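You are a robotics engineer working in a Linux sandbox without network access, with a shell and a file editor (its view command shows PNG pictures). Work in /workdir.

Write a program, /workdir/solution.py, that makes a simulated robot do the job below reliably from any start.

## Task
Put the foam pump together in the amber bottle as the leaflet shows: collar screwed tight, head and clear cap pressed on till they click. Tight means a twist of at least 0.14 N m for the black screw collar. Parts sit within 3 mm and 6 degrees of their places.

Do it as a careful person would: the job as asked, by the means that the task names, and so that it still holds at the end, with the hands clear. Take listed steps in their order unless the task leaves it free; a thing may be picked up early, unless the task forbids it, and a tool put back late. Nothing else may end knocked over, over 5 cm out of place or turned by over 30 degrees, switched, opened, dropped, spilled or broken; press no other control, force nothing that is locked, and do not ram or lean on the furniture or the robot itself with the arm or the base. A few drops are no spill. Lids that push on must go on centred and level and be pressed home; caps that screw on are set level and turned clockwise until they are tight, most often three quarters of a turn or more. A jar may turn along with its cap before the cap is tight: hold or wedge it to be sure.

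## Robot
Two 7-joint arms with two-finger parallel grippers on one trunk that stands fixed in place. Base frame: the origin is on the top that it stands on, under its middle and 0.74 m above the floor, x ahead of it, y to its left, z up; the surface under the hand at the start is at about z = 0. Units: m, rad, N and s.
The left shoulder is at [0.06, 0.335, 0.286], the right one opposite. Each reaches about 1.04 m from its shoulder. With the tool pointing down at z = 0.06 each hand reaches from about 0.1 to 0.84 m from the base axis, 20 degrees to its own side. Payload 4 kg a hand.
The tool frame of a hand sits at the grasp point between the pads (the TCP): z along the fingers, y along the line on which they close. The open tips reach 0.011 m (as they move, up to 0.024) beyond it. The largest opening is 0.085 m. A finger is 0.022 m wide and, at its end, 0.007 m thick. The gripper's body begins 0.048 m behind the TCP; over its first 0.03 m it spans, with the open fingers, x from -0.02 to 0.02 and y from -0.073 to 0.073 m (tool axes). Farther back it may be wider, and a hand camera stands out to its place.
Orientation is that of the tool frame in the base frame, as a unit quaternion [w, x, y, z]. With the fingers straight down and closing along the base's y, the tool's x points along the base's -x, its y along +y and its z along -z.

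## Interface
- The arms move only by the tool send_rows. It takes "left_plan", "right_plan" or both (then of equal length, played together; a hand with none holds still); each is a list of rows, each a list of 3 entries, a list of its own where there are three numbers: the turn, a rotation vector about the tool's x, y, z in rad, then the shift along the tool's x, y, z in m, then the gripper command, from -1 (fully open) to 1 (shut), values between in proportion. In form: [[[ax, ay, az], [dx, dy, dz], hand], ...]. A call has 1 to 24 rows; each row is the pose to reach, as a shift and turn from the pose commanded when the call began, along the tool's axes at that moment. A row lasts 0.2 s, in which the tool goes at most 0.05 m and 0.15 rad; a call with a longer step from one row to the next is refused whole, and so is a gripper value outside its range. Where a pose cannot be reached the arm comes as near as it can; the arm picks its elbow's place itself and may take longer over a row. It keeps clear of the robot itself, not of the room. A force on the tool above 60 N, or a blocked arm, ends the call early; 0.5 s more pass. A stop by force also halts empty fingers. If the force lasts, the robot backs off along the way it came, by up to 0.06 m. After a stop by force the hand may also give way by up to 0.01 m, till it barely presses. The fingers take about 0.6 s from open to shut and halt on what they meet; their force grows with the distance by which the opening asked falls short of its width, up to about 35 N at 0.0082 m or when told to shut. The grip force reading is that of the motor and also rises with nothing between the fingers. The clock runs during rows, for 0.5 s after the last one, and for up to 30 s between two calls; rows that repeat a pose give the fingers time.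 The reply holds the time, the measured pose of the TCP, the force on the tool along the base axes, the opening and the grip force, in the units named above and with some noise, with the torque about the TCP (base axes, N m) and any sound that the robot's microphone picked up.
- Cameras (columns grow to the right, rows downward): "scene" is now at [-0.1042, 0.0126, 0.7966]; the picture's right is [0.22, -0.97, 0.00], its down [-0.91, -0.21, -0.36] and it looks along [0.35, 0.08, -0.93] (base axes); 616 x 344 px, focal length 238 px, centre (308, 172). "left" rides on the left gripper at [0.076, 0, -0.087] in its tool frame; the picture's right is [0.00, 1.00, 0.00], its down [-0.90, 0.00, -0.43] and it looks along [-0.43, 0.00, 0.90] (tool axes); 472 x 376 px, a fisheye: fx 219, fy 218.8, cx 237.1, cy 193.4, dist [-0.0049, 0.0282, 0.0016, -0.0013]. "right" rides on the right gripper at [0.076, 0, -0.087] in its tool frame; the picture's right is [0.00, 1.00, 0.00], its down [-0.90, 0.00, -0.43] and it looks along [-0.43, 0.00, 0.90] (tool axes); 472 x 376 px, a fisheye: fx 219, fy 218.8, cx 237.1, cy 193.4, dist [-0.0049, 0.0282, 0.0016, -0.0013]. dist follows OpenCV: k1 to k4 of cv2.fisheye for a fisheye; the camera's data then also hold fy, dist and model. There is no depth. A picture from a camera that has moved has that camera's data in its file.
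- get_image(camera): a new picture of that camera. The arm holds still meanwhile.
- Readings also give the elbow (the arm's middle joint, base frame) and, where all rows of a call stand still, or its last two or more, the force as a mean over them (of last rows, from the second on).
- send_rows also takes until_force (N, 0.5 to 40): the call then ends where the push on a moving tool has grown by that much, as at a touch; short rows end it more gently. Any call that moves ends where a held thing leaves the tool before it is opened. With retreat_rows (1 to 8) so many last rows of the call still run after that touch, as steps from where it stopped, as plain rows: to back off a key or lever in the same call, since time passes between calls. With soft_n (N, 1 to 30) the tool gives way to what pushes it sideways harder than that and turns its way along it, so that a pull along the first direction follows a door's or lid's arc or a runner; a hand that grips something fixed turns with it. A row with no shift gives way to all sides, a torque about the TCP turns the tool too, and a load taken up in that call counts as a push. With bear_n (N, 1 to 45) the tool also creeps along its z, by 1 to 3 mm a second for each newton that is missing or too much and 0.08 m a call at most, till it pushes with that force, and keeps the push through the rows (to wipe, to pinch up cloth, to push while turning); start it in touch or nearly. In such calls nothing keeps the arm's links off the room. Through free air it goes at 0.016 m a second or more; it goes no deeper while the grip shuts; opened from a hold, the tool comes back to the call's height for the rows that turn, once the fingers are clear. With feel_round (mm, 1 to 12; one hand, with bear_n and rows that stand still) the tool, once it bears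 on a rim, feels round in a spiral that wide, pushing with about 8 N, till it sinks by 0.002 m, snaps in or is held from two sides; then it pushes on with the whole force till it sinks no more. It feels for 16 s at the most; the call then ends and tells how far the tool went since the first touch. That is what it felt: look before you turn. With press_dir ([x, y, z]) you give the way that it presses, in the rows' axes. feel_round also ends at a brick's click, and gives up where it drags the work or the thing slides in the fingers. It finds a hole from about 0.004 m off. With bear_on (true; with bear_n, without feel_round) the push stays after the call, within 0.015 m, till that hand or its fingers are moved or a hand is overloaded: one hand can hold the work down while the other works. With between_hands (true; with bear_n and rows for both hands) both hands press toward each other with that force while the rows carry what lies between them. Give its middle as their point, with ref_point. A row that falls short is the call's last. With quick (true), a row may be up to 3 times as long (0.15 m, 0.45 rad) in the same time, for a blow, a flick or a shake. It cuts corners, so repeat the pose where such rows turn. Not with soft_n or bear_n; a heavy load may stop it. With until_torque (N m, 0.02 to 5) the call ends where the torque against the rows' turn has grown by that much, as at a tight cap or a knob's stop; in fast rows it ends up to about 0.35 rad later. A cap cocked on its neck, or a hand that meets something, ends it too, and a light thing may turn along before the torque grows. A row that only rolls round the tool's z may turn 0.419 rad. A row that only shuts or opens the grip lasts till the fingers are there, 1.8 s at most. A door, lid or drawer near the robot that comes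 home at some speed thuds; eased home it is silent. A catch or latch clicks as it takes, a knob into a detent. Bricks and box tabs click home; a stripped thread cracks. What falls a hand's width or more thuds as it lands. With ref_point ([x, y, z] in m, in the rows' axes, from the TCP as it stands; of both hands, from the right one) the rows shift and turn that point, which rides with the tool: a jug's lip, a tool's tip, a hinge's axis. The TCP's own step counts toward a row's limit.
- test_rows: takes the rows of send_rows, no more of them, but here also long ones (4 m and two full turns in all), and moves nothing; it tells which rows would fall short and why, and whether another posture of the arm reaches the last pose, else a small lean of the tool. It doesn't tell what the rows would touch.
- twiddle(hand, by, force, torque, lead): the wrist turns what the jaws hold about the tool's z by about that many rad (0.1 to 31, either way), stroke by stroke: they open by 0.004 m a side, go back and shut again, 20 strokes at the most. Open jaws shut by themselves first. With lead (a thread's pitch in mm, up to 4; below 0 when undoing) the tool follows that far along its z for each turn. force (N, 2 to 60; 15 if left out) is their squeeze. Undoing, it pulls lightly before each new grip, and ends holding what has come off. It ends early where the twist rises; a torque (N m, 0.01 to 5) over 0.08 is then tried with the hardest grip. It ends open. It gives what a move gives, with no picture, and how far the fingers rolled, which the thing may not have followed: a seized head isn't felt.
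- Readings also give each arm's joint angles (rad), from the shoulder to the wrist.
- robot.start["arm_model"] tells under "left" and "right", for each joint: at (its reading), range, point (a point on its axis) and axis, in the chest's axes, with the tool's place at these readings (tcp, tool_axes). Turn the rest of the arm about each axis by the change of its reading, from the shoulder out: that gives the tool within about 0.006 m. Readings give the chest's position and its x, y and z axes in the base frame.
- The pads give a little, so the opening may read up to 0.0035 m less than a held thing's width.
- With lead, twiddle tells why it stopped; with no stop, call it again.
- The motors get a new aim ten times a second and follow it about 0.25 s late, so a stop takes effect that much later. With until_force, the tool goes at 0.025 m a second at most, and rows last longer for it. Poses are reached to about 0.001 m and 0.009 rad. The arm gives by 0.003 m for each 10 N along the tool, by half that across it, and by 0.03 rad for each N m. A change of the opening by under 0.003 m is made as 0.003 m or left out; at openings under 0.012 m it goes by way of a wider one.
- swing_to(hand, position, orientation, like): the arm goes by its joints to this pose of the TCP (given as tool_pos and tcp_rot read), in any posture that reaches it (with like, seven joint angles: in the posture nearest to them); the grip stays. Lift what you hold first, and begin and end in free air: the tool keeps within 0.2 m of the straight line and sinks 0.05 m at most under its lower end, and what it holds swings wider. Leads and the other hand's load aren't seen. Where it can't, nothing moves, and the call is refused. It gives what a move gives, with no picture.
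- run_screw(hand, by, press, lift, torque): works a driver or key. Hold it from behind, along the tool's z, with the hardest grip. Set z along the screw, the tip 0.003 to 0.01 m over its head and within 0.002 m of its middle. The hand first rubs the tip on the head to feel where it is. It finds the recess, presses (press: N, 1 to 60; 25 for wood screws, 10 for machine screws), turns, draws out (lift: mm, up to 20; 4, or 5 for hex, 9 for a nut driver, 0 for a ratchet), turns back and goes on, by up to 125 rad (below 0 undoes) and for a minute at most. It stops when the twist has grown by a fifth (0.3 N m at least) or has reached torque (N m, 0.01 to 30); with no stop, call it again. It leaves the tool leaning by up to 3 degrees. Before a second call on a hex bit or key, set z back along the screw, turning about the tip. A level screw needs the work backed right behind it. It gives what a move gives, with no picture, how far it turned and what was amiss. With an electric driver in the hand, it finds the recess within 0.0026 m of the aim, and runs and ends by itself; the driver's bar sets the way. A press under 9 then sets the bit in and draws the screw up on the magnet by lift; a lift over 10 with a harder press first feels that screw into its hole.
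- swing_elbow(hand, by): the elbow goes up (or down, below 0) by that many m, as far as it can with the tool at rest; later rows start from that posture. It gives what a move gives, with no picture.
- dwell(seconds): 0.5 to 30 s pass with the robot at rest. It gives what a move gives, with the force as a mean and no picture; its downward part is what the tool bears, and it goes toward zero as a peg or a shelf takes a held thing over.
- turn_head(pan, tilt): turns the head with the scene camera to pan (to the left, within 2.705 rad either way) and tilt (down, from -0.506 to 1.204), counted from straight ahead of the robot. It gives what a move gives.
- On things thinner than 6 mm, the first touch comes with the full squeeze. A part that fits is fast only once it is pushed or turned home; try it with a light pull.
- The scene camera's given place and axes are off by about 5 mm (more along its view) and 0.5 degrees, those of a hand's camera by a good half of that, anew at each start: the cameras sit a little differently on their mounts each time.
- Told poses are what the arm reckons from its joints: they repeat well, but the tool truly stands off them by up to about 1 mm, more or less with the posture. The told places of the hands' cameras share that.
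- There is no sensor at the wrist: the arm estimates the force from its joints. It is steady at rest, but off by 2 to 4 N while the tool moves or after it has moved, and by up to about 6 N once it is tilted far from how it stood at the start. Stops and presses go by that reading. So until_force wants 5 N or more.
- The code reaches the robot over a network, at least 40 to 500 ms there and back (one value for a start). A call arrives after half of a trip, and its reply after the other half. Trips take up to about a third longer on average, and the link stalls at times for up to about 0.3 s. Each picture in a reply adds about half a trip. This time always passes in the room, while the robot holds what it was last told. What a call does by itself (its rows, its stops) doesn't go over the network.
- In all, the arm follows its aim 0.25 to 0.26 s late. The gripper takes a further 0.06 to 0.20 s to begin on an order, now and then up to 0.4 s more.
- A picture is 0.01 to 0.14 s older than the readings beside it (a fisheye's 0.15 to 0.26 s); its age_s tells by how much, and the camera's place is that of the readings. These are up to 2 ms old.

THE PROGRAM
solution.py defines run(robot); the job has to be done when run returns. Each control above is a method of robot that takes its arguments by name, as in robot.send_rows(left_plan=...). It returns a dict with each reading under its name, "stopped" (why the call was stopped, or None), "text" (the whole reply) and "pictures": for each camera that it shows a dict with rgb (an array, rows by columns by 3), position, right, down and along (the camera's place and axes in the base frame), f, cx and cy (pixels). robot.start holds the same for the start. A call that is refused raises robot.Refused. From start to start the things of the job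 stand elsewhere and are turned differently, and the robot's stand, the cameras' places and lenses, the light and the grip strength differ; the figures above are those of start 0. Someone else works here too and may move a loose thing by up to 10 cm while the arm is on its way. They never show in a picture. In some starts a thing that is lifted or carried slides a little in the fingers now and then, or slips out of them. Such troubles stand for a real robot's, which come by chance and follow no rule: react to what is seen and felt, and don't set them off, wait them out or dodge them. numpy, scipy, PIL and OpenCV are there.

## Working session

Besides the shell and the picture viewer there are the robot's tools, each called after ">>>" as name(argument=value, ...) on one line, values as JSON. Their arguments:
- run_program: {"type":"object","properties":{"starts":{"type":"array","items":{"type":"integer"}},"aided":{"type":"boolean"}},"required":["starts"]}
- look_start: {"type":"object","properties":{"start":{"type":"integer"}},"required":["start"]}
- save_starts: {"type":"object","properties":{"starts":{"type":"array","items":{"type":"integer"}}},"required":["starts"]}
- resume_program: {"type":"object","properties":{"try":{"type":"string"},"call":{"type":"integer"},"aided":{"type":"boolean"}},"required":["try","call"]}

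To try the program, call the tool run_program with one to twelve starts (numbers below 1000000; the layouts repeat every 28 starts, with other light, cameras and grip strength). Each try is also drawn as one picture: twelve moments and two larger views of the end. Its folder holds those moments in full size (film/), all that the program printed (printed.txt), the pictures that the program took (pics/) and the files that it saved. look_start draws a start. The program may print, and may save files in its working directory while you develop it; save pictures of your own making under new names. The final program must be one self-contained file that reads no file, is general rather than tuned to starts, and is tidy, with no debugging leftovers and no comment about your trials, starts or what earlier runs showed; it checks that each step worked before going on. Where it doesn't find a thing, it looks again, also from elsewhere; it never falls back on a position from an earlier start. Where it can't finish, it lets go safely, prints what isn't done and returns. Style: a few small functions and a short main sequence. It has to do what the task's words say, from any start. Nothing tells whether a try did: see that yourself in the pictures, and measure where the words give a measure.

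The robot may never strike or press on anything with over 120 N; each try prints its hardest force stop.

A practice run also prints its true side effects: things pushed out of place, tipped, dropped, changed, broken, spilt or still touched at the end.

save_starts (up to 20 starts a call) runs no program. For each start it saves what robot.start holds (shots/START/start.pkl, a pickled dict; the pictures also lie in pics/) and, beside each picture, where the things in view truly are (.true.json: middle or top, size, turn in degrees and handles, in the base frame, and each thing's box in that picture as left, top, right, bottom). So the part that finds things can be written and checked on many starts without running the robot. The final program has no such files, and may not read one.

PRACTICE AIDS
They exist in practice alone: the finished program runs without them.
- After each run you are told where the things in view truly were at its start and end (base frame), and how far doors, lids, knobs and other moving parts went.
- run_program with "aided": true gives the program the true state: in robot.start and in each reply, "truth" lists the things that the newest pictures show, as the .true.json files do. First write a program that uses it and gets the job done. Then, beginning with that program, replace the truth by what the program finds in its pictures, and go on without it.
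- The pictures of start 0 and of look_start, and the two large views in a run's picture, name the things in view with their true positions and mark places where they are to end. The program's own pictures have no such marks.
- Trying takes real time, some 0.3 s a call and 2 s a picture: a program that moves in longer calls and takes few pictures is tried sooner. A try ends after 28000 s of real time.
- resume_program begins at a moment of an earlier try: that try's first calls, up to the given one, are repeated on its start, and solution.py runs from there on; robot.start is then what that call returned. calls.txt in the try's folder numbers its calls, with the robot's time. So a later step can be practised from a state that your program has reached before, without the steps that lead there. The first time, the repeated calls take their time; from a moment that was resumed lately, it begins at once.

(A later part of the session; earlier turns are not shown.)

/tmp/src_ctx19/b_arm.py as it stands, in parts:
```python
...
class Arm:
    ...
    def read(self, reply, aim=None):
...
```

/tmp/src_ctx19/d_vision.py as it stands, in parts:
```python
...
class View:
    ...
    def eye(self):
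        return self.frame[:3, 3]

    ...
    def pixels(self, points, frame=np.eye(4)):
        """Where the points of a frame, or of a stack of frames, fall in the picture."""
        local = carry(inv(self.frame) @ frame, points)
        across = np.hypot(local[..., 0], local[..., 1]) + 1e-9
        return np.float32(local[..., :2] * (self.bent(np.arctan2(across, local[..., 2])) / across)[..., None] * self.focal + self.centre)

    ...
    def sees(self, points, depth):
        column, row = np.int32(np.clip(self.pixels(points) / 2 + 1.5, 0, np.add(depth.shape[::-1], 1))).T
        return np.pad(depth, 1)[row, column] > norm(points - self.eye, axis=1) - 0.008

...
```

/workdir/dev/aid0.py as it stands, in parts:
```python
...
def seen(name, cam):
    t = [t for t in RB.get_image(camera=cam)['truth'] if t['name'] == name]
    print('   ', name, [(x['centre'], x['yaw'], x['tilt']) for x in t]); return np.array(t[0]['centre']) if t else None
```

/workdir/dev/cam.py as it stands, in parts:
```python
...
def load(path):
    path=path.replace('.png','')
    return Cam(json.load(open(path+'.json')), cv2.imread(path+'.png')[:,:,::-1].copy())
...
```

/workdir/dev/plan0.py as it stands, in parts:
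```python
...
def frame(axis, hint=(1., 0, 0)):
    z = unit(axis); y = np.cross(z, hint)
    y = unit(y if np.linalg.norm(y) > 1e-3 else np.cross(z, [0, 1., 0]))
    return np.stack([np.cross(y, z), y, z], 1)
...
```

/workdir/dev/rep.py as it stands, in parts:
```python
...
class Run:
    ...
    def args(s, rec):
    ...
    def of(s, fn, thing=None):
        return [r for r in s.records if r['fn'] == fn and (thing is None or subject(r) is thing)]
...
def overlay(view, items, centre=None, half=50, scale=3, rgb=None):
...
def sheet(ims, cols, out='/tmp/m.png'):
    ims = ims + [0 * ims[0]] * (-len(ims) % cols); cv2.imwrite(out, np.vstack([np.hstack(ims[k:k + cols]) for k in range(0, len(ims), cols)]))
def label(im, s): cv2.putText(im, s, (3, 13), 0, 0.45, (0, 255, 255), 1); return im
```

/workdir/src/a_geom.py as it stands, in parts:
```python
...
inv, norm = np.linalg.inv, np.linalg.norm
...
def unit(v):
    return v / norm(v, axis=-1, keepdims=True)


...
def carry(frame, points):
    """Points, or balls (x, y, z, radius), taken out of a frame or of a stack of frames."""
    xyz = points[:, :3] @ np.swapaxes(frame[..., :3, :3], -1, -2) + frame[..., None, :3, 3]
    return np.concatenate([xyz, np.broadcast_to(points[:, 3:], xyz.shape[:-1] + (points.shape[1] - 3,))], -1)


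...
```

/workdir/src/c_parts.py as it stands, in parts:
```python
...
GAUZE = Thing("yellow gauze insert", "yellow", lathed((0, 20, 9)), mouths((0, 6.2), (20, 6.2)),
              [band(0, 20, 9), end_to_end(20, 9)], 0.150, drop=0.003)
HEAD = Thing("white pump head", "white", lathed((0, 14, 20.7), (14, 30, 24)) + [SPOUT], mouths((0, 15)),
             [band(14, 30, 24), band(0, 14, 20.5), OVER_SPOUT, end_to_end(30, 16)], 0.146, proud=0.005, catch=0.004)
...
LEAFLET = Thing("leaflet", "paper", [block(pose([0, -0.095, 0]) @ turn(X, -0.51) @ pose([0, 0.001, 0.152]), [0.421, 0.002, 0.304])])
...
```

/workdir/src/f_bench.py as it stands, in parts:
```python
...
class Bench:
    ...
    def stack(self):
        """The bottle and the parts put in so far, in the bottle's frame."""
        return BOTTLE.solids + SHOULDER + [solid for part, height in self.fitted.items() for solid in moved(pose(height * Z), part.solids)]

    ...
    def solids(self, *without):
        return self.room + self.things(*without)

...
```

>>> run_program(starts=[200,202,205,207,209,210,213,216,218,221,223,225])

```text
start 200: the program ran to its end; ended at 1203 s after 462 calls; force stops 0; side effects: none; picture: runs/080_start200/film.png
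truly, at the start (base frame, m): amber bottle middle [0.176, -0.236, 0.057], turned -37.0 degrees; neck seal middle [0.196, -0.348, 0.026], turned -44.0 degrees; pump barrel middle [0.472, -0.42, 0.012], turned -11.0 degrees; pump spring middle [0.247, -0.396, 0.035], turned -44.0 degrees; teal piston middle [0.342, -0.469, 0.035], turned -26.0 degrees; black screw collar middle [0.302, -0.338, 0.028], turned -44.0 degrees; white pump head middle [0.385, -0.558, 0.015], turned -38.0 degrees; clear dust cap middle [0.353, -0.386, 0.036], turned -44.0 degrees; leaflet middle [0.205, 0.073, 0.133], turned -40.0 degrees; pump drying board middle [0.3, -0.391, 0.047], turned -44.0 degrees
truly, at the end (base frame, m): amber bottle middle [0.175, -0.238, 0.057], turned -42.0 degrees; black screw collar middle [0.175, -0.238, 0.12], turned -35.0 degrees; white pump head middle [0.175, -0.235, 0.161], turned 179.0 degrees; clear dust cap middle [0.175, -0.238, 0.156], turned -21.0 degrees; leaflet middle [0.205, 0.073, 0.133], turned -40.0 degrees
The pump is put together.

start 202: the program ran to its end; ended at 1256 s after 500 calls; force stops 0; side effects: none; picture: runs/080_start202/film.png
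truly, at the start (base frame, m): amber bottle middle [0.179, 0.177, 0.057], turned -114.0 degrees; neck seal middle [0.096, 0.006, 0.026], turned -85.0 degrees; pump barrel middle [0.152, -0.205, 0.019], turned -10.0 degrees; pump spring middle [0.103, -0.064, 0.035], turned -85.0 degrees; teal piston middle [0.208, 0.032, 0.035], turned 75.0 degrees; yellow gauze insert middle [0.109, -0.133, 0.031], turned -85.0 degrees; black screw collar middle [0.183, -0.056, 0.028], turned -85.0 degrees; white pump head middle [0.028, -0.206, 0.011], turned 15.0 degrees; clear dust cap middle [0.189, -0.126, 0.036], turned -85.0 degrees; leaflet middle [0.436, 0.196, 0.133], turned -76.0 degrees; pump drying board middle [0.146, -0.095, 0.047], turned -85.0 degrees
truly, at the end (base frame, m): amber bottle middle [0.179, 0.177, 0.057], turned -116.0 degrees; teal piston middle [0.179, 0.178, 0.134], turned 53.0 degrees; black screw collar middle [0.179, 0.177, 0.12], turned -163.0 degrees; white pump head middle [0.182, 0.179, 0.161], turned 105.0 degrees; clear dust cap middle [0.179, 0.177, 0.156], turned -76.0 degrees
The pump is put together.

start 205: the program ran to its end; ended at 1412 s after 523 calls; force stops 0; side effects: none; picture: runs/080_start205/film.png
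truly, at the start (base frame, m): amber bottle middle [0.159, -0.229, 0.057], turned -50.0 degrees; neck seal middle [0.205, -0.357, 0.026], turned -39.0 degrees; pump barrel middle [0.489, -0.403, 0.012], turned -145.0 degrees; pump spring middle [0.259, -0.401, 0.035], turned -39.0 degrees; teal piston middle [0.245, -0.309, 0.035], turned -60.0 degrees; black screw collar middle [0.31, -0.339, 0.028], turned -39.0 degrees; white pump head middle [0.359, -0.511, 0.02], turned 125.0 degrees; clear dust cap middle [0.364, -0.383, 0.036], turned -39.0 degrees; leaflet middle [0.319, -0.018, 0.133], turned -43.0 degrees; pump drying board middle [0.312, -0.392, 0.047], turned -39.0 degrees
truly, at the end (base frame, m): amber bottle middle [0.159, -0.228, 0.057], turned -53.0 degrees; black screw collar middle [0.159, -0.228, 0.119], turned -114.0 degrees; white pump head middle [0.161, -0.23, 0.161], turned 70.0 degrees; clear dust cap middle [0.159, -0.228, 0.156], turned -153.0 degrees; leaflet middle [0.319, -0.018, 0.133], turned -43.0 degrees
white pump head: the fingers did not get hold of it
white pump head: it has turned in the fingers
The pump is put together.

start 207: the program ran to its end; ended at 1394 s after 529 calls; force stops 0; side effects: none; picture: runs/080_start207/film.png
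truly, at the start (base frame, m): amber bottle middle [0.162, -0.202, 0.057], turned -76.0 degrees; neck seal middle [0.19, -0.364, 0.026], turned -43.0 degrees; pump barrel middle [0.327, -0.534, 0.017], turned 6.0 degrees; pump spring middle [0.241, -0.412, 0.035], turned -43.0 degrees; teal piston middle [0.172, -0.31, 0.026], turned 45.0 degrees; black screw collar middle [0.296, -0.354, 0.028], turned -43.0 degrees; white pump head middle [0.367, -0.503, 0.02], turned -112.0 degrees; clear dust cap middle [0.347, -0.402, 0.036], turned -43.0 degrees; leaflet middle [0.308, 0.025, 0.133], turned -25.0 degrees; pump drying board middle [0.294, -0.407, 0.047], turned -43.0 degrees
truly, at the end (base frame, m): amber bottle middle [0.165, -0.201, 0.057], turned -76.0 degrees; black screw collar middle [0.165, -0.201, 0.119], turned -171.0 degrees; white pump head middle [0.162, -0.203, 0.161], turned -38.0 degrees; clear dust cap middle [0.165, -0.201, 0.156], turned 44.0 degrees; leaflet middle [0.308, 0.025, 0.133], turned -25.0 degrees
yellow gauze insert: it slipped out of the fingers
yellow gauze insert: neither hand can get at it
white pump head: it slipped out of the fingers
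The pump is put together.

start 209: the program ran to its end; ended at 1226 s after 460 calls; force stops 0; side effects: none; picture: runs/080_start209/film.png
truly, at the start (base frame, m): amber bottle middle [0.185, 0.135, 0.057], turned -69.0 degrees; neck seal middle [0.112, 0.015, 0.026], turned -90.0 degrees; pump barrel middle [0.161, -0.243, 0.016], turned -153.0 degrees; pump spring middle [0.112, -0.055, 0.035], turned -90.0 degrees; teal piston middle [0.219, 0.042, 0.035], turned -179.0 degrees; yellow gauze insert middle [0.112, -0.125, 0.031], turned -90.0 degrees; black screw collar middle [0.226, -0.028, 0.028], turned -52.0 degrees; white pump head middle [0.058, -0.178, 0.014], turned -34.0 degrees; clear dust cap middle [0.192, -0.125, 0.036], turned -90.0 degrees; leaflet middle [0.41, 0.257, 0.133], turned -91.0 degrees
truly, at the end (base frame, m): amber bottle middle [0.184, 0.136, 0.057], turned -69.0 degrees; black screw collar middle [0.184, 0.136, 0.119], turned -103.0 degrees; white pump head middle [0.181, 0.138, 0.161], turned -123.0 degrees; clear dust cap middle [0.184, 0.136, 0.156], turned -90.0 degrees; leaflet middle [0.41, 0.257, 0.133], turned -91.0 degrees
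The pump is put together.

start 210: the program ran to its end; ended at 1215 s after 503 calls; force stops 0; side effects: none; picture: runs/080_start210/film.png
truly, at the start (base frame, m): amber bottle middle [0.152, 0.178, 0.057], turned -112.0 degrees; neck seal middle [0.112, 0.015, 0.026], turned -90.0 degrees; pump barrel middle [0.192, -0.195, 0.072], turned -90.0 degrees; pump spring middle [0.112, -0.055, 0.035], turned -90.0 degrees; teal piston middle [0.218, 0.006, 0.035], turned -45.0 degrees; yellow gauze insert middle [0.112, -0.125, 0.031], turned -90.0 degrees; black screw collar middle [0.192, -0.055, 0.028], turned -90.0 degrees; white pump head middle [0.058, -0.148, 0.013], turned -129.0 degrees; clear dust cap middle [0.192, -0.125, 0.036], turned -90.0 degrees; leaflet middle [0.418, 0.293, 0.133], turned -104.0 degrees; pump drying board middle [0.152, -0.09, 0.047], turned -90.0 degrees
truly, at the end (base frame, m): amber bottle middle [0.152, 0.179, 0.057], turned -110.0 degrees; teal piston middle [0.153, 0.179, 0.134], turned -84.0 degrees; black screw collar middle [0.152, 0.179, 0.119], turned -64.0 degrees; white pump head middle [0.152, 0.182, 0.161], turned -164.0 degrees; clear dust cap middle [0.152, 0.179, 0.156], turned -132.0 degrees; leaflet middle [0.418, 0.293, 0.133], turned -104.0 degrees
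The pump is put together.

start 213: the program ran to its end; ended at 1337 s after 496 calls; force stops 0; side effects: none; picture: runs/080_start213/film.png
truly, at the start (base frame, m): amber bottle middle [0.156, 0.174, 0.057], turned -57.0 degrees; neck seal middle [0.112, 0.015, 0.026], turned -90.0 degrees; pump barrel middle [0.135, -0.195, 0.02], turned -132.0 degrees; pump spring middle [0.112, -0.055, 0.035], turned -90.0 degrees; teal piston middle [0.269, 0.07, 0.009], turned -32.0 degrees; yellow gauze insert middle [0.112, -0.125, 0.031], turned -90.0 degrees; black screw collar middle [0.247, -0.045, 0.023], turned -86.0 degrees; white pump head middle [0.063, -0.243, 0.011], turned -151.0 degrees; clear dust cap middle [0.192, -0.125, 0.036], turned -90.0 degrees; leaflet middle [0.448, 0.166, 0.133], turned -79.0 degrees; pump drying board middle [0.152, -0.09, 0.047], turned -90.0 degrees
truly, at the end (base frame, m): amber bottle middle [0.156, 0.175, 0.057], turned -58.0 degrees; black screw collar middle [0.156, 0.175, 0.12], turned -24.0 degrees; white pump head middle [0.154, 0.172, 0.161], turned -32.0 degrees; clear dust cap middle [0.156, 0.175, 0.156], turned -121.0 degrees
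The pump is put together.

start 216: the program ran to its end; ended at 1332 s after 496 calls; force stops 0; side effects: none; picture: runs/080_start216/film.png
truly, at the start (base frame, m): amber bottle middle [0.185, 0.177, 0.057], turned -110.0 degrees; neck seal middle [0.101, 0.005, 0.026], turned -87.0 degrees; pump barrel middle [0.243, -0.241, 0.012], turned -79.0 degrees; pump spring middle [0.104, -0.064, 0.035], turned -87.0 degrees; teal piston middle [0.174, 0.028, 0.035], turned 9.0 degrees; yellow gauze insert middle [0.108, -0.134, 0.031], turned -87.0 degrees; black screw collar middle [0.184, -0.061, 0.028], turned -87.0 degrees; white pump head middle [0.082, -0.193, 0.02], turned 84.0 degrees; clear dust cap middle [0.188, -0.131, 0.036], turned -87.0 degrees; leaflet middle [0.427, 0.315, 0.133], turned -109.0 degrees; pump drying board middle [0.146, -0.098, 0.047], turned -87.0 degrees
truly, at the end (base frame, m): amber bottle middle [0.185, 0.179, 0.057], turned -108.0 degrees; black screw collar middle [0.185, 0.179, 0.119], turned 177.0 degrees; white pump head middle [0.187, 0.181, 0.161], turned 134.0 degrees; clear dust cap middle [0.185, 0.179, 0.156], turned -48.0 degrees; leaflet middle [0.427, 0.315, 0.133], turned -109.0 degrees
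white pump head: it slipped out of the fingers
The pump is put together.

start 218: the program ran to its end; ended at 1229 s after 425 calls; force stops 0; side effects: none; picture: runs/080_start218/film.png
truly, at the start (base frame, m): amber bottle middle [0.148, 0.12, 0.057], turned -111.0 degrees; neck seal middle [0.112, 0.015, 0.026], turned -90.0 degrees; pump barrel middle [0.252, -0.194, 0.012], turned 162.0 degrees; pump spring middle [0.112, -0.055, 0.035], turned -90.0 degrees; teal piston middle [0.17, 0.019, 0.035], turned -137.0 degrees; yellow gauze insert middle [0.112, -0.125, 0.031], turned -90.0 degrees; black screw collar middle [0.246, -0.037, 0.023], turned -82.0 degrees; white pump head middle [0.129, -0.208, 0.021], turned -94.0 degrees; clear dust cap middle [0.061, -0.156, 0.032], turned -99.0 degrees; leaflet middle [0.422, 0.184, 0.133], turned -95.0 degrees; pump drying board middle [0.152, -0.09, 0.047], turned -90.0 degrees
truly, at the end (base frame, m): amber bottle middle [0.148, 0.118, 0.057], turned -111.0 degrees; black screw collar middle [0.148, 0.118, 0.119], turned -57.0 degrees; white pump head middle [0.148, 0.121, 0.161], turned -174.0 degrees; clear dust cap middle [0.148, 0.118, 0.156], turned -169.0 degrees
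The pump is put together.

start 221: the program ran to its end; ended at 1230 s after 437 calls; force stops 0; side effects: none; picture: runs/080_start221/film.png
truly, at the start (base frame, m): amber bottle middle [0.159, 0.174, 0.057], turned -82.0 degrees; neck seal middle [0.112, 0.015, 0.026], turned -90.0 degrees; pump barrel middle [0.111, -0.175, 0.019], turned 127.0 degrees; pump spring middle [0.112, -0.055, 0.035], turned -90.0 degrees; teal piston middle [0.226, 0.008, 0.035], turned -109.0 degrees; yellow gauze insert middle [0.112, -0.125, 0.031], turned -90.0 degrees; black screw collar middle [0.192, -0.055, 0.028], turned -90.0 degrees; white pump head middle [0.178, 0.075, 0.011], turned 4.0 degrees; clear dust cap middle [0.192, -0.125, 0.036], turned -90.0 degrees; leaflet middle [0.418, 0.169, 0.133], turned -81.0 degrees; pump drying board middle [0.152, -0.09, 0.047], turned -90.0 degrees
truly, at the end (base frame, m): amber bottle middle [0.16, 0.175, 0.057], turned -83.0 degrees; black screw collar middle [0.16, 0.175, 0.119], turned -157.0 degrees; white pump head middle [0.157, 0.176, 0.161], turned -94.0 degrees; clear dust cap middle [0.16, 0.175, 0.156], turned -150.0 degrees
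The pump is put together.

start 223: the program ran to its end; ended at 1166 s after 441 calls; force stops 0; side effects: none; picture: runs/080_start223/film.png
truly, at the start (base frame, m): amber bottle middle [0.165, 0.143, 0.057], turned -73.0 degrees; neck seal middle [0.112, 0.015, 0.026], turned -90.0 degrees; pump barrel middle [0.192, -0.195, 0.072], turned -90.0 degrees; pump spring middle [0.112, -0.055, 0.035], turned -90.0 degrees; teal piston middle [0.249, 0.086, 0.009], turned 171.0 degrees; yellow gauze insert middle [0.112, -0.125, 0.031], turned -90.0 degrees; black screw collar middle [0.192, -0.055, 0.028], turned -90.0 degrees; white pump head middle [0.106, -0.225, 0.02], turned 128.0 degrees; clear dust cap middle [0.192, -0.125, 0.036], turned -90.0 degrees; leaflet middle [0.415, 0.183, 0.133], turned -86.0 degrees
truly, at the end (base frame, m): amber bottle middle [0.164, 0.144, 0.057], turned -73.0 degrees; black screw collar middle [0.164, 0.144, 0.119], turned -165.0 degrees; white pump head middle [0.161, 0.143, 0.161], turned -64.0 degrees; clear dust cap middle [0.164, 0.144, 0.156], turned -34.0 degrees
The pump is put together.

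start 225: the program ran to its end; ended at 1164 s after 480 calls; force stops 0; side effects: none; picture: runs/080_start225/film.png
truly, at the start (base frame, m): amber bottle middle [0.172, 0.168, 0.057], turned -72.0 degrees; neck seal middle [0.112, 0.015, 0.026], turned -90.0 degrees; pump barrel middle [0.158, -0.274, 0.012], turned 54.0 degrees; pump spring middle [0.112, -0.055, 0.035], turned -90.0 degrees; teal piston middle [0.201, 0.041, 0.035], turned -84.0 degrees; yellow gauze insert middle [0.112, -0.125, 0.031], turned -90.0 degrees; black screw collar middle [0.192, -0.055, 0.028], turned -90.0 degrees; white pump head middle [0.122, -0.169, 0.02], turned -103.0 degrees; clear dust cap middle [0.192, -0.125, 0.036], turned -90.0 degrees; leaflet middle [0.445, 0.272, 0.133], turned -98.0 degrees
truly, at the end (base frame, m): amber bottle middle [0.173, 0.17, 0.057], turned -71.0 degrees; black screw collar middle [0.173, 0.17, 0.119], turned 179.0 degrees; white pump head middle [0.174, 0.173, 0.161], turned 170.0 degrees; clear dust cap middle [0.173, 0.17, 0.156], turned -90.0 degrees; leaflet middle [0.445, 0.272, 0.133], turned -98.0 degrees
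The pump is put together.
```

```bash
cd /workdir; cp solution.py dev/sol_080.py; ls runs/080_start207 runs/080_start207/film; head -c 1500 runs/080_start207/calls.txt; for d in runs/080_*; do echo $d $(grep -c . $d/calls.txt) $(grep -ci "snap\|click" $d/calls.txt) $(grep -ci "crack" $d/calls.txt) $(grep -ci "thud" $d/calls.txt); done
```

```text
runs/080_start207:
calls.txt
film
film.png
pics
printed.txt
solution.py

runs/080_start207/film:
00_0s.png
01_50s.png
02_104s.png
03_219s.png
04_336s.png
05_468s.png
06_687s.png
07_836s.png
08_928s.png
09_1060s.png
10_1140s.png
11_1394s.png
1 1.7 s turn_head
2 1.7 s get_image
3 4.1 s turn_head
4 4.2 s get_image
5 5.9 s turn_head
6 6.0 s get_image
7 27.7 s swing_to
8 31.3 s swing_to
9 33.3 s swing_to
10 39.0 s swing_to
11 39.0 s get_image
12 44.2 s swing_to
13 44.2 s get_image
14 50.2 s swing_to
15 50.3 s get_image
16 57.3 s swing_to
17 59.4 s swing_to
18 59.5 s get_image
19 62.4 s swing_to
20 74.6 s swing_to
21 77.0 s swing_to
22 87.0 s swing_to
23 87.0 s get_image
24 90.3 s swing_to
25 90.4 s get_image
26 98.3 s swing_to
27 100.3 s swing_to
28 100.4 s get_image
29 104.2 s swing_to
30 104.3 s get_image
31 137.8 s swing_to
32 137.8 s get_image
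33 141.4 s swing_to
34 141.5 s get_image
35 141.9 s get_image
36 147.8 s send_rows
37 163.3 s swing_to
38 165.3 s swing_to
39 169.9 s swing_to
40 170.0 s get_image
41 170.9 s send_rows
42 174.1 s send_rows
43 175.7 s send_rows
44 176.4 s send_rows
45 177.6 s send_rows
46 179.4 s send_rows
47 181.6 s swing_to
48 184.7 s swing_to
49 188.9 s swing_to
50 192.1 s swing_to
51 192.4 s get_image
52 192.5 s get_image
53 194.0 s send_rows
54 197.3 s send_rows
55 198.5 s send_rows
56 200.7 s send_rows
57 201.4 s send_rows
58 202.4 s send_rows
59 204.6 s send_rows
60 208.2 s swing_to
61 211.6 s swing_to
62 219.4 s swing_to
63 219.5 s get_image
64 228.1 s swing_to
65 228.1 s get_image
66 236.9 s swing_to
67 239.2 s swing_to
68 239.3 s get_image
69 241.9 s swing_to
70 249.2 s swing_to
71 251.3 s swing_to
72 257.5 s swing_to
73 257.6 s get_image
74 257.9 s get_image
75 264.4 s send_rows
7runs/080_start200 460 0 0 0
runs/080_start202 500 0 0 0
runs/080_start205 522 0 0 0
runs/080_start207 528 0 0 0
runs/080_start209 460 0 0 0
runs/080_start210 503 0 0 0
runs/080_start213 496 0 0 0
runs/080_start216 494 0 0 0
runs/080_start218 425 0 0 0
runs/080_start221 437 0 0 0
runs/080_start223 441 0 0 0
runs/080_start225 478 0 0 0
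```

View /workdir/runs/080_start207/film.png

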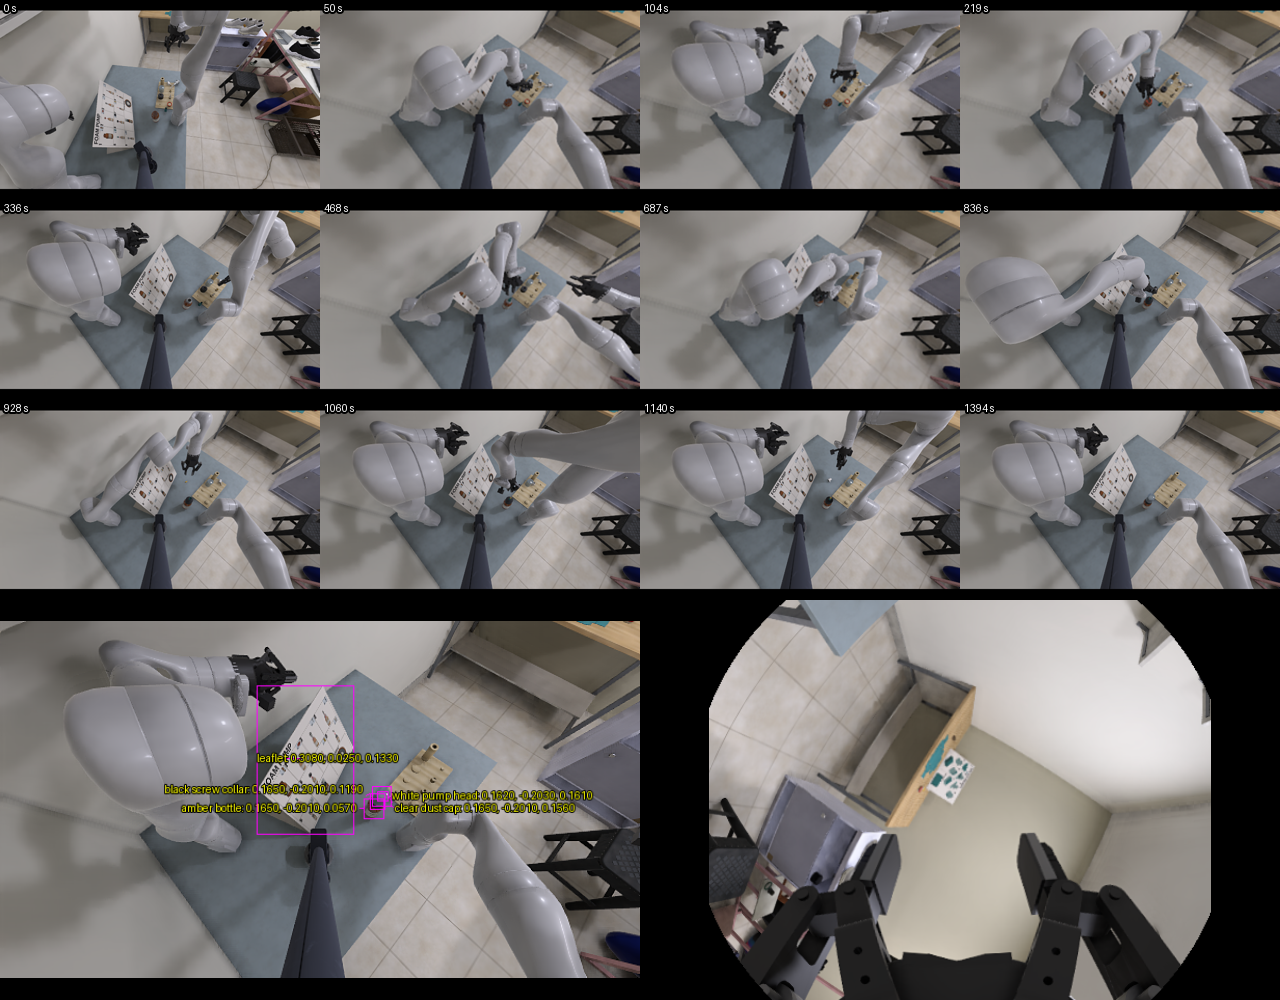

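```bash
cd /workdir; ls runs/080_start207/pics | head -6; cat runs/080_start207/pics/$(ls runs/080_start207/pics | grep json | sed -n 20p) | head -c 600; cat > /tmp/v.py <<'E'
import glob,json,cv2,numpy as np,sys
B={200:(.175,-.238),202:(.179,.177),205:(.159,-.228),207:(.164,-.201),209:(.184,.136),210:(.152,.179),213:(.156,.175),216:(.185,.178),218:(.148,.119),221:(.16,.175),223:(.164,.144),225:(.173,.169)}
rows=[]
for n,(x,y) in B.items():
    crops=[];last=-9
    for k,f in enumerate(sorted(glob.glob(f'runs/080_start{n}/pics/*.png'))):
        if 'scene' in f: continue
        try: c=json.load(open(f[:-4]+'.json'))
        except Exception: continue
        d=np.array([x,y,.135])-c['position']; l=np.array([d@c['right'],d@c['down'],d@c['along']]); r=np.hypot(*l[:2]); a=np.arctan2(r,l[2])
        if a<.42 and .125<np.linalg.norm(d)<.225:
            u=np.array([c['cx'],c['cy']])+c['f']*a*l[:2]/r
            im=cv2.imread(f); s=1.0*np.linalg.norm(d)/.18
            cr=cv2.warpAffine(im,np.array([[s,0,55-s*u[0]],[0,s,55-s*u[1]]]),(110,110),flags=cv2.INTER_CUBIC)
            if k==last+1 and crops and pair: crops[-1]=cr; pair=False
            else: crops.append(cr); pair=True
            last=k
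    crops=crops[-14:]; cv2.putText(crops[0],str(n),(2,12),0,.45,(0,255,255),1)
    rows.append(np.hstack(crops+[0*crops[0]]*(14-len(crops))))
cv2.imwrite('/tmp/m1.png',np.vstack(rows[:6])); cv2.imwrite('/tmp/m2.png',np.vstack(rows[6:]))
E
python3 /tmp/v.py
```

```text
000_left.json
000_left.png
000_right.json
000_right.png
000_scene.json
000_scene.png
{"position": [0.1837, -0.1269, 0.2537], "right": [0.9959, -0.0903, -0.0031], "down": [-0.0802, -0.8992, 0.4302], "along": [-0.0416, -0.4281, -0.9027], "f": 219.0, "cx": 237.1, "cy": 193.4, "fy": 218.8, "dist": [-0.0049, 0.0282, 0.0016, -0.0013], "model": "fisheye", "age_s": 0.229}
```

View /tmp/m1.png

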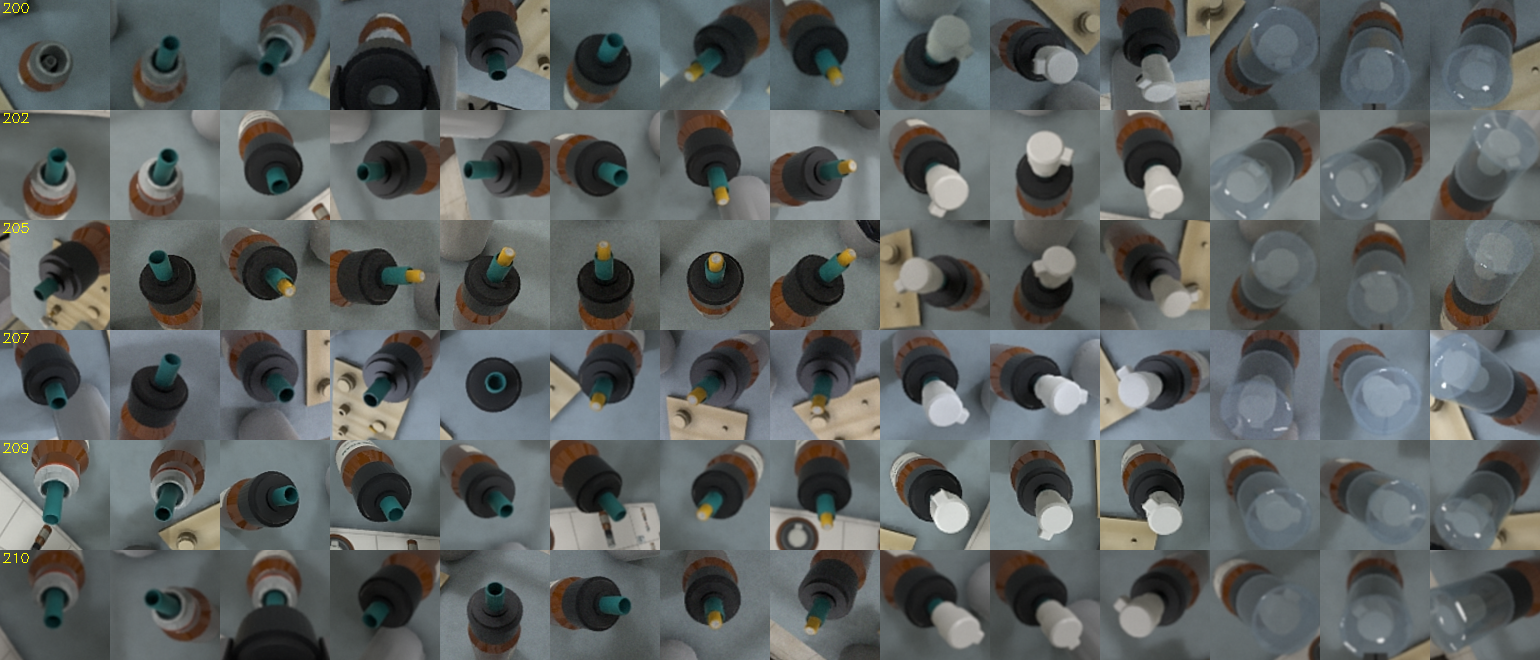

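View /tmp/m2.png

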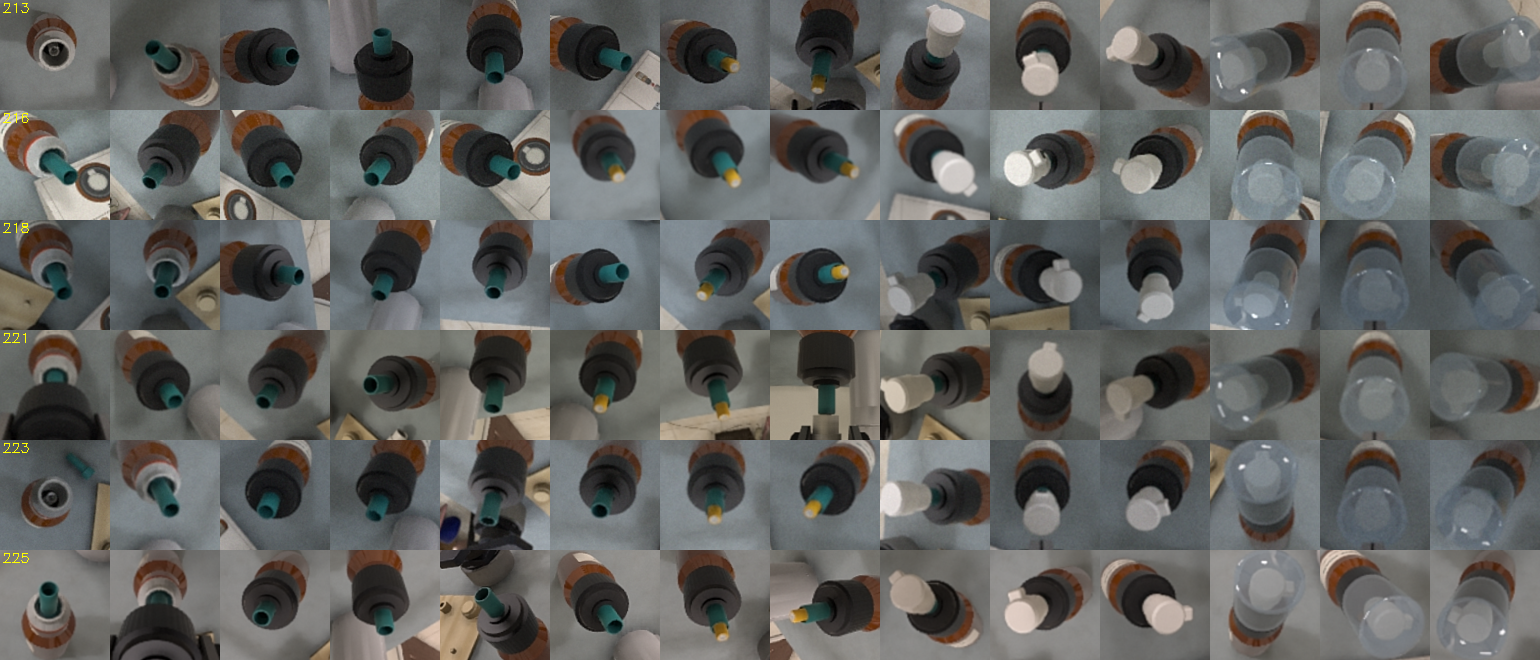

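```bash
cd /workdir; sed -i 's/crops=crops\[-14:\]/crops=crops[:7]/; s/14-len/7-len/; s/^cv2.imwrite.*/cv2.imwrite("\/tmp\/m1.png",np.hstack([np.vstack(rows[:6]),np.vstack(rows[6:])]))/; s/np.array(\[x,y,.135\])/np.array([x,y,.115])/' /tmp/v.py; python3 /tmp/v.py; cat > /tmp/g4.py <<'E'
exec(open('/workdir/dev/rep.py').read())
ims=[]
for name in ('079_start103','077_start79','079_start122','079_start101','079_start115','079_start127'):
    r=Run(name); rec=r.of('spot_fitted',GAUZE)[-1]; b,part,views=r.args(rec); t=rec['truth'][GAUZE.name]
    for v in views[:2]: ims.append(label(overlay(v,[],np.array(t['centre'])+.005*Z,25,5),name[4:]+' tilt %d'%t['tilt']))
sheet(ims,6)
E
python3 /tmp/g4.py; ls /tmp/*leaf* pics 2>/dev/null | head
```

```text
pics:
a.png
b.png
c.png
d.png
m.png
m0.png
m1.png
m2.png
```

View /tmp/m1.png

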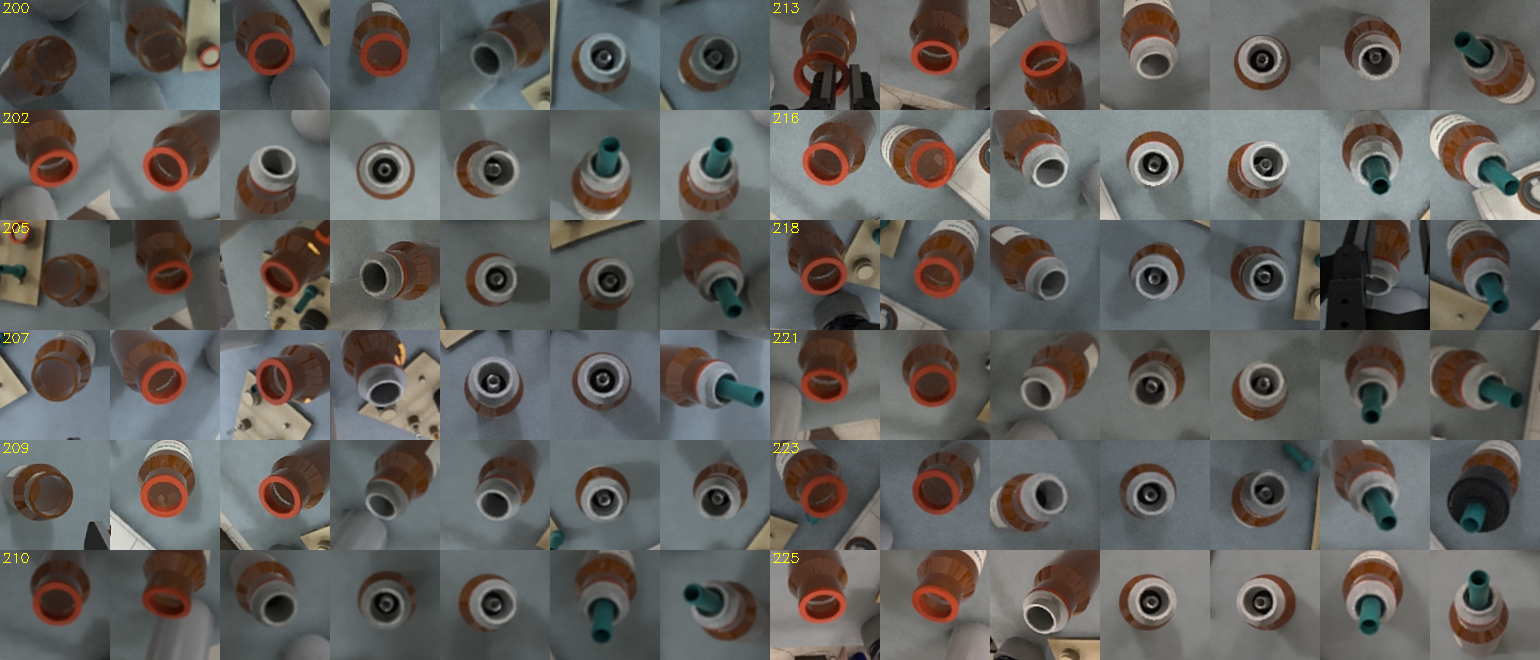

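View /tmp/m.png

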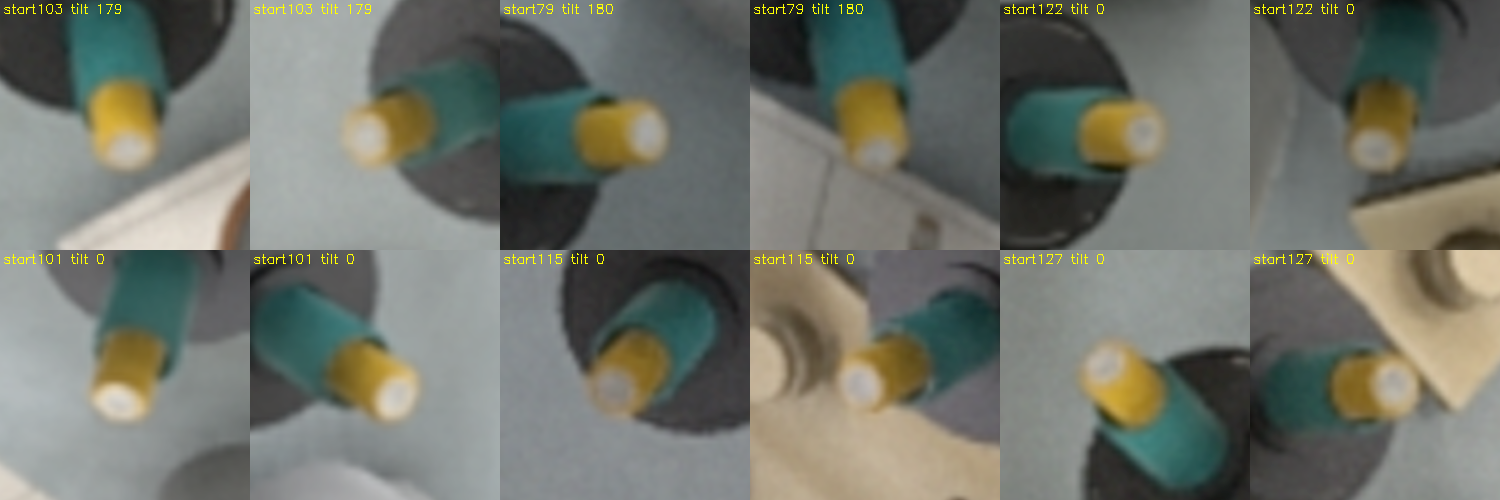

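```bash
cd /workdir; cat > /tmp/g5.py <<'E'
exec(open('/workdir/dev/rep.py').read())
ims=[];best=[]
for name in ('079_start103','077_start79','079_start122','079_start101','079_start127','079_start112'):
    r=Run(name); out=[]
    for rec in r.records:
        if rec['fn'] in ('check_hold','spot_fitted','confirm','spot'):
            t=rec['truth'].get(GAUZE.name)
            a=r.args(rec); views=next(x for x in a if isinstance(x,list)); b=a[0]
            if t and t['centre'][2]>.155 and t['centre'][2]<.163 and HEAD not in b.fitted:
                top=np.array(t['centre'])+.01*Z
                for v in views:
                    d=v.eye-top; u=v.pixels(top[None])[0]
                    if 40<u[0]<430 and 40<u[1]<330 and v.sees(top[None],v.free)[0]: out.append((norm(d)/max(.1,unit(d)[2])**.5,v,top,t['tilt']))
            if len(best)<400:
                for v in views:
                    L=b.places[LEAFLET]@LEAFLET.solids[0][0]; d=carry(inv(L),v.eye[None])[0]
                    if v.lens is not None: best.append((norm(d)/max(.05,-unit(d)[1])/max(.05,unit(L[:3,3]-v.eye)@v.frame[:3,2])**2,name,v.rgb,v,L))
    out.sort(key=lambda x:x[0]); seen=[]
    for c,v,top,tilt in out:
        if any(abs(c-s)<1e-3 for s in seen) or len(seen)>=3: continue
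        seen.append(c); im=overlay(v,[],top,12,10).astype(float); m=im[80:160,80:160].max(); im=np.clip((im-m*.55)/(m*.45)*255,0,255).astype(np.uint8); ims.append(label(im,name[4:]+' tilt %d'%tilt))
    ims+= [0*ims[0]]*(3-len(seen))
sheet(ims,6)
best.sort(key=lambda x:x[0]); pics=[]
for c,name,rgb,v,L in best:
    if any(abs(c-p[0])<1e-3 for p in pics): continue
    g=np.stack(np.meshgrid(np.linspace(-.21,.21,760),[0],np.linspace(.152,-.152,550),indexing='xy'),-1)[0].transpose(1,0,2).reshape(-1,3)
    u=v.pixels(carry(L,g)).reshape(550,760,2); pics.append((c,cv2.remap(np.ascontiguousarray(rgb[:,:,::-1]),u,None,cv2.INTER_CUBIC)))
    if len(pics)==4: break
sheet([p[1] for p in pics],2,'/tmp/m2.png')
E
python3 /tmp/g5.py
```

```text
Still running in the background as job /tmp/bash_jobs.1000/19c6ef0c6c3f (pid 10163).
```

View /tmp/m.png

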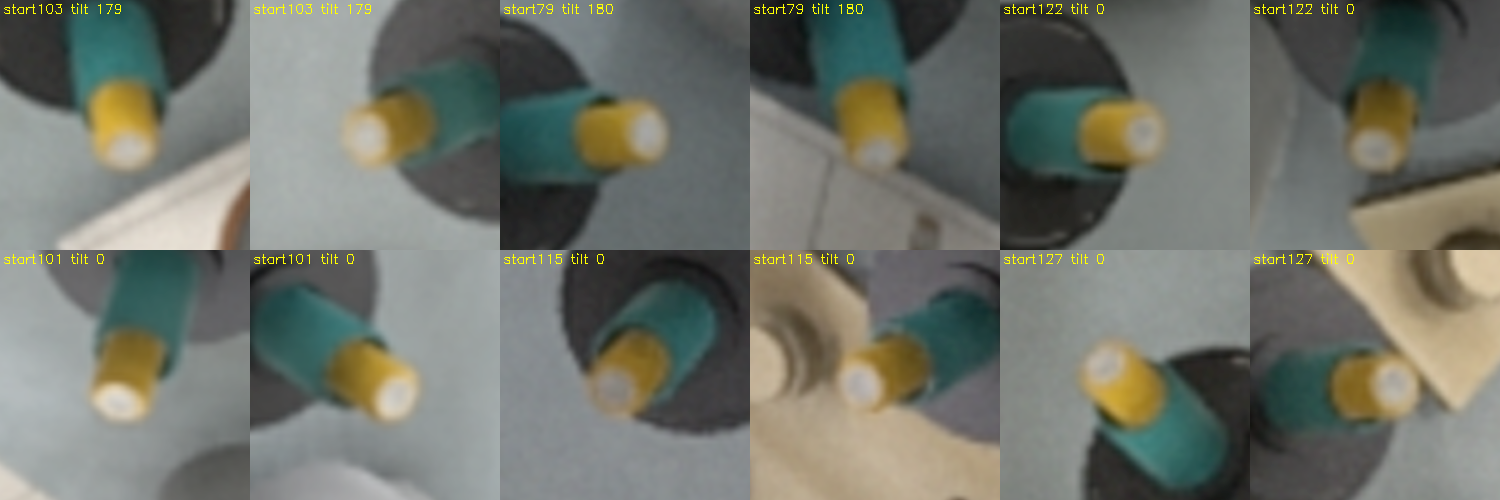

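View /tmp/m2.png

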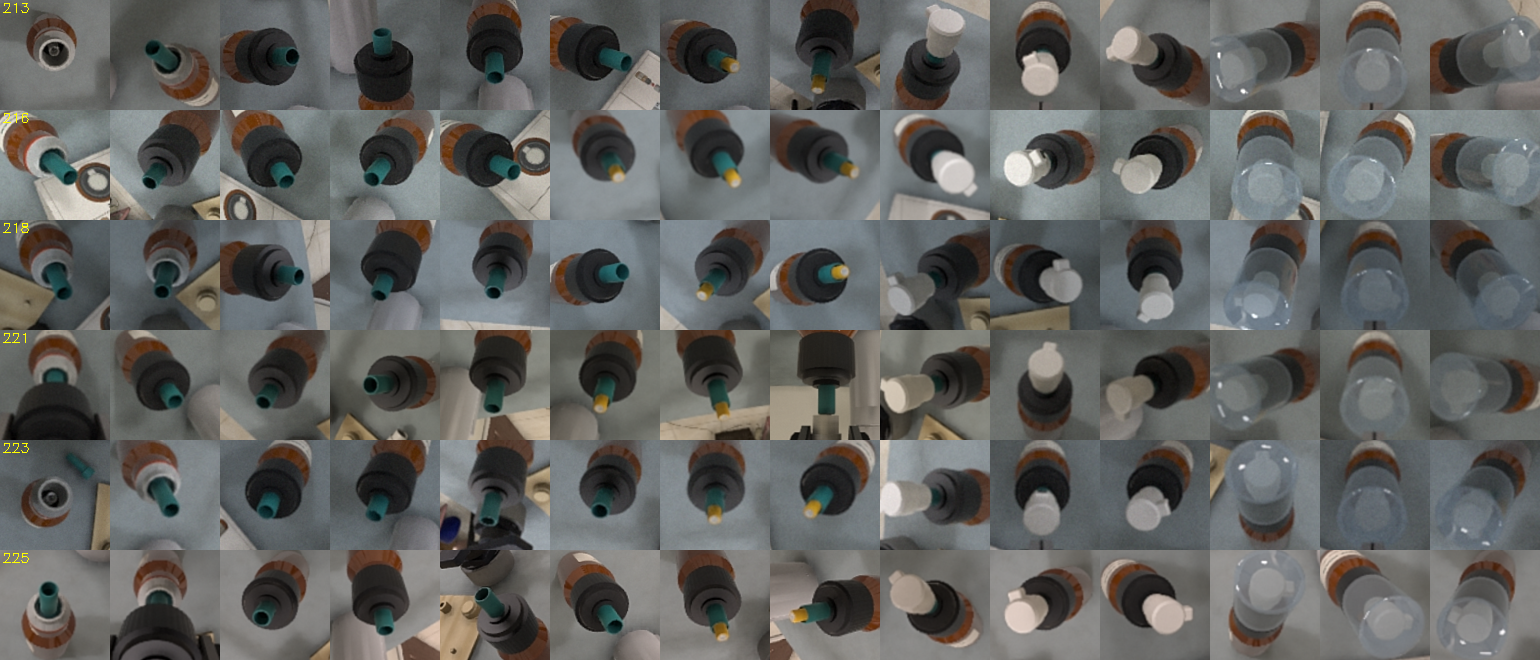

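```bash
kill -- -$(cat /tmp/bash_jobs.1000/19c6ef0c6c3f/pid); sleep 3; free -m; ps aux --sort=-rss | head -4 | cut -c1-150
```

```text
               total        used        free      shared  buff/cache   available
Mem:            3984         270        3812          13          51        3714
Swap:              0           0           0
USER       PID %CPU %MEM    VSZ   RSS TTY      STAT START   TIME COMMAND
root         1  0.4  0.3  66852 14172 ?        S<Ll 02:49   4:40 /process_api --firecracker-init --addr 0.0.0.0:2024 --max-ws-buffer-size 32768 --bloc
agent    10201  0.0  0.1   7112  4220 ?        R    19:37   0:00 ps aux --sort=-rss
```

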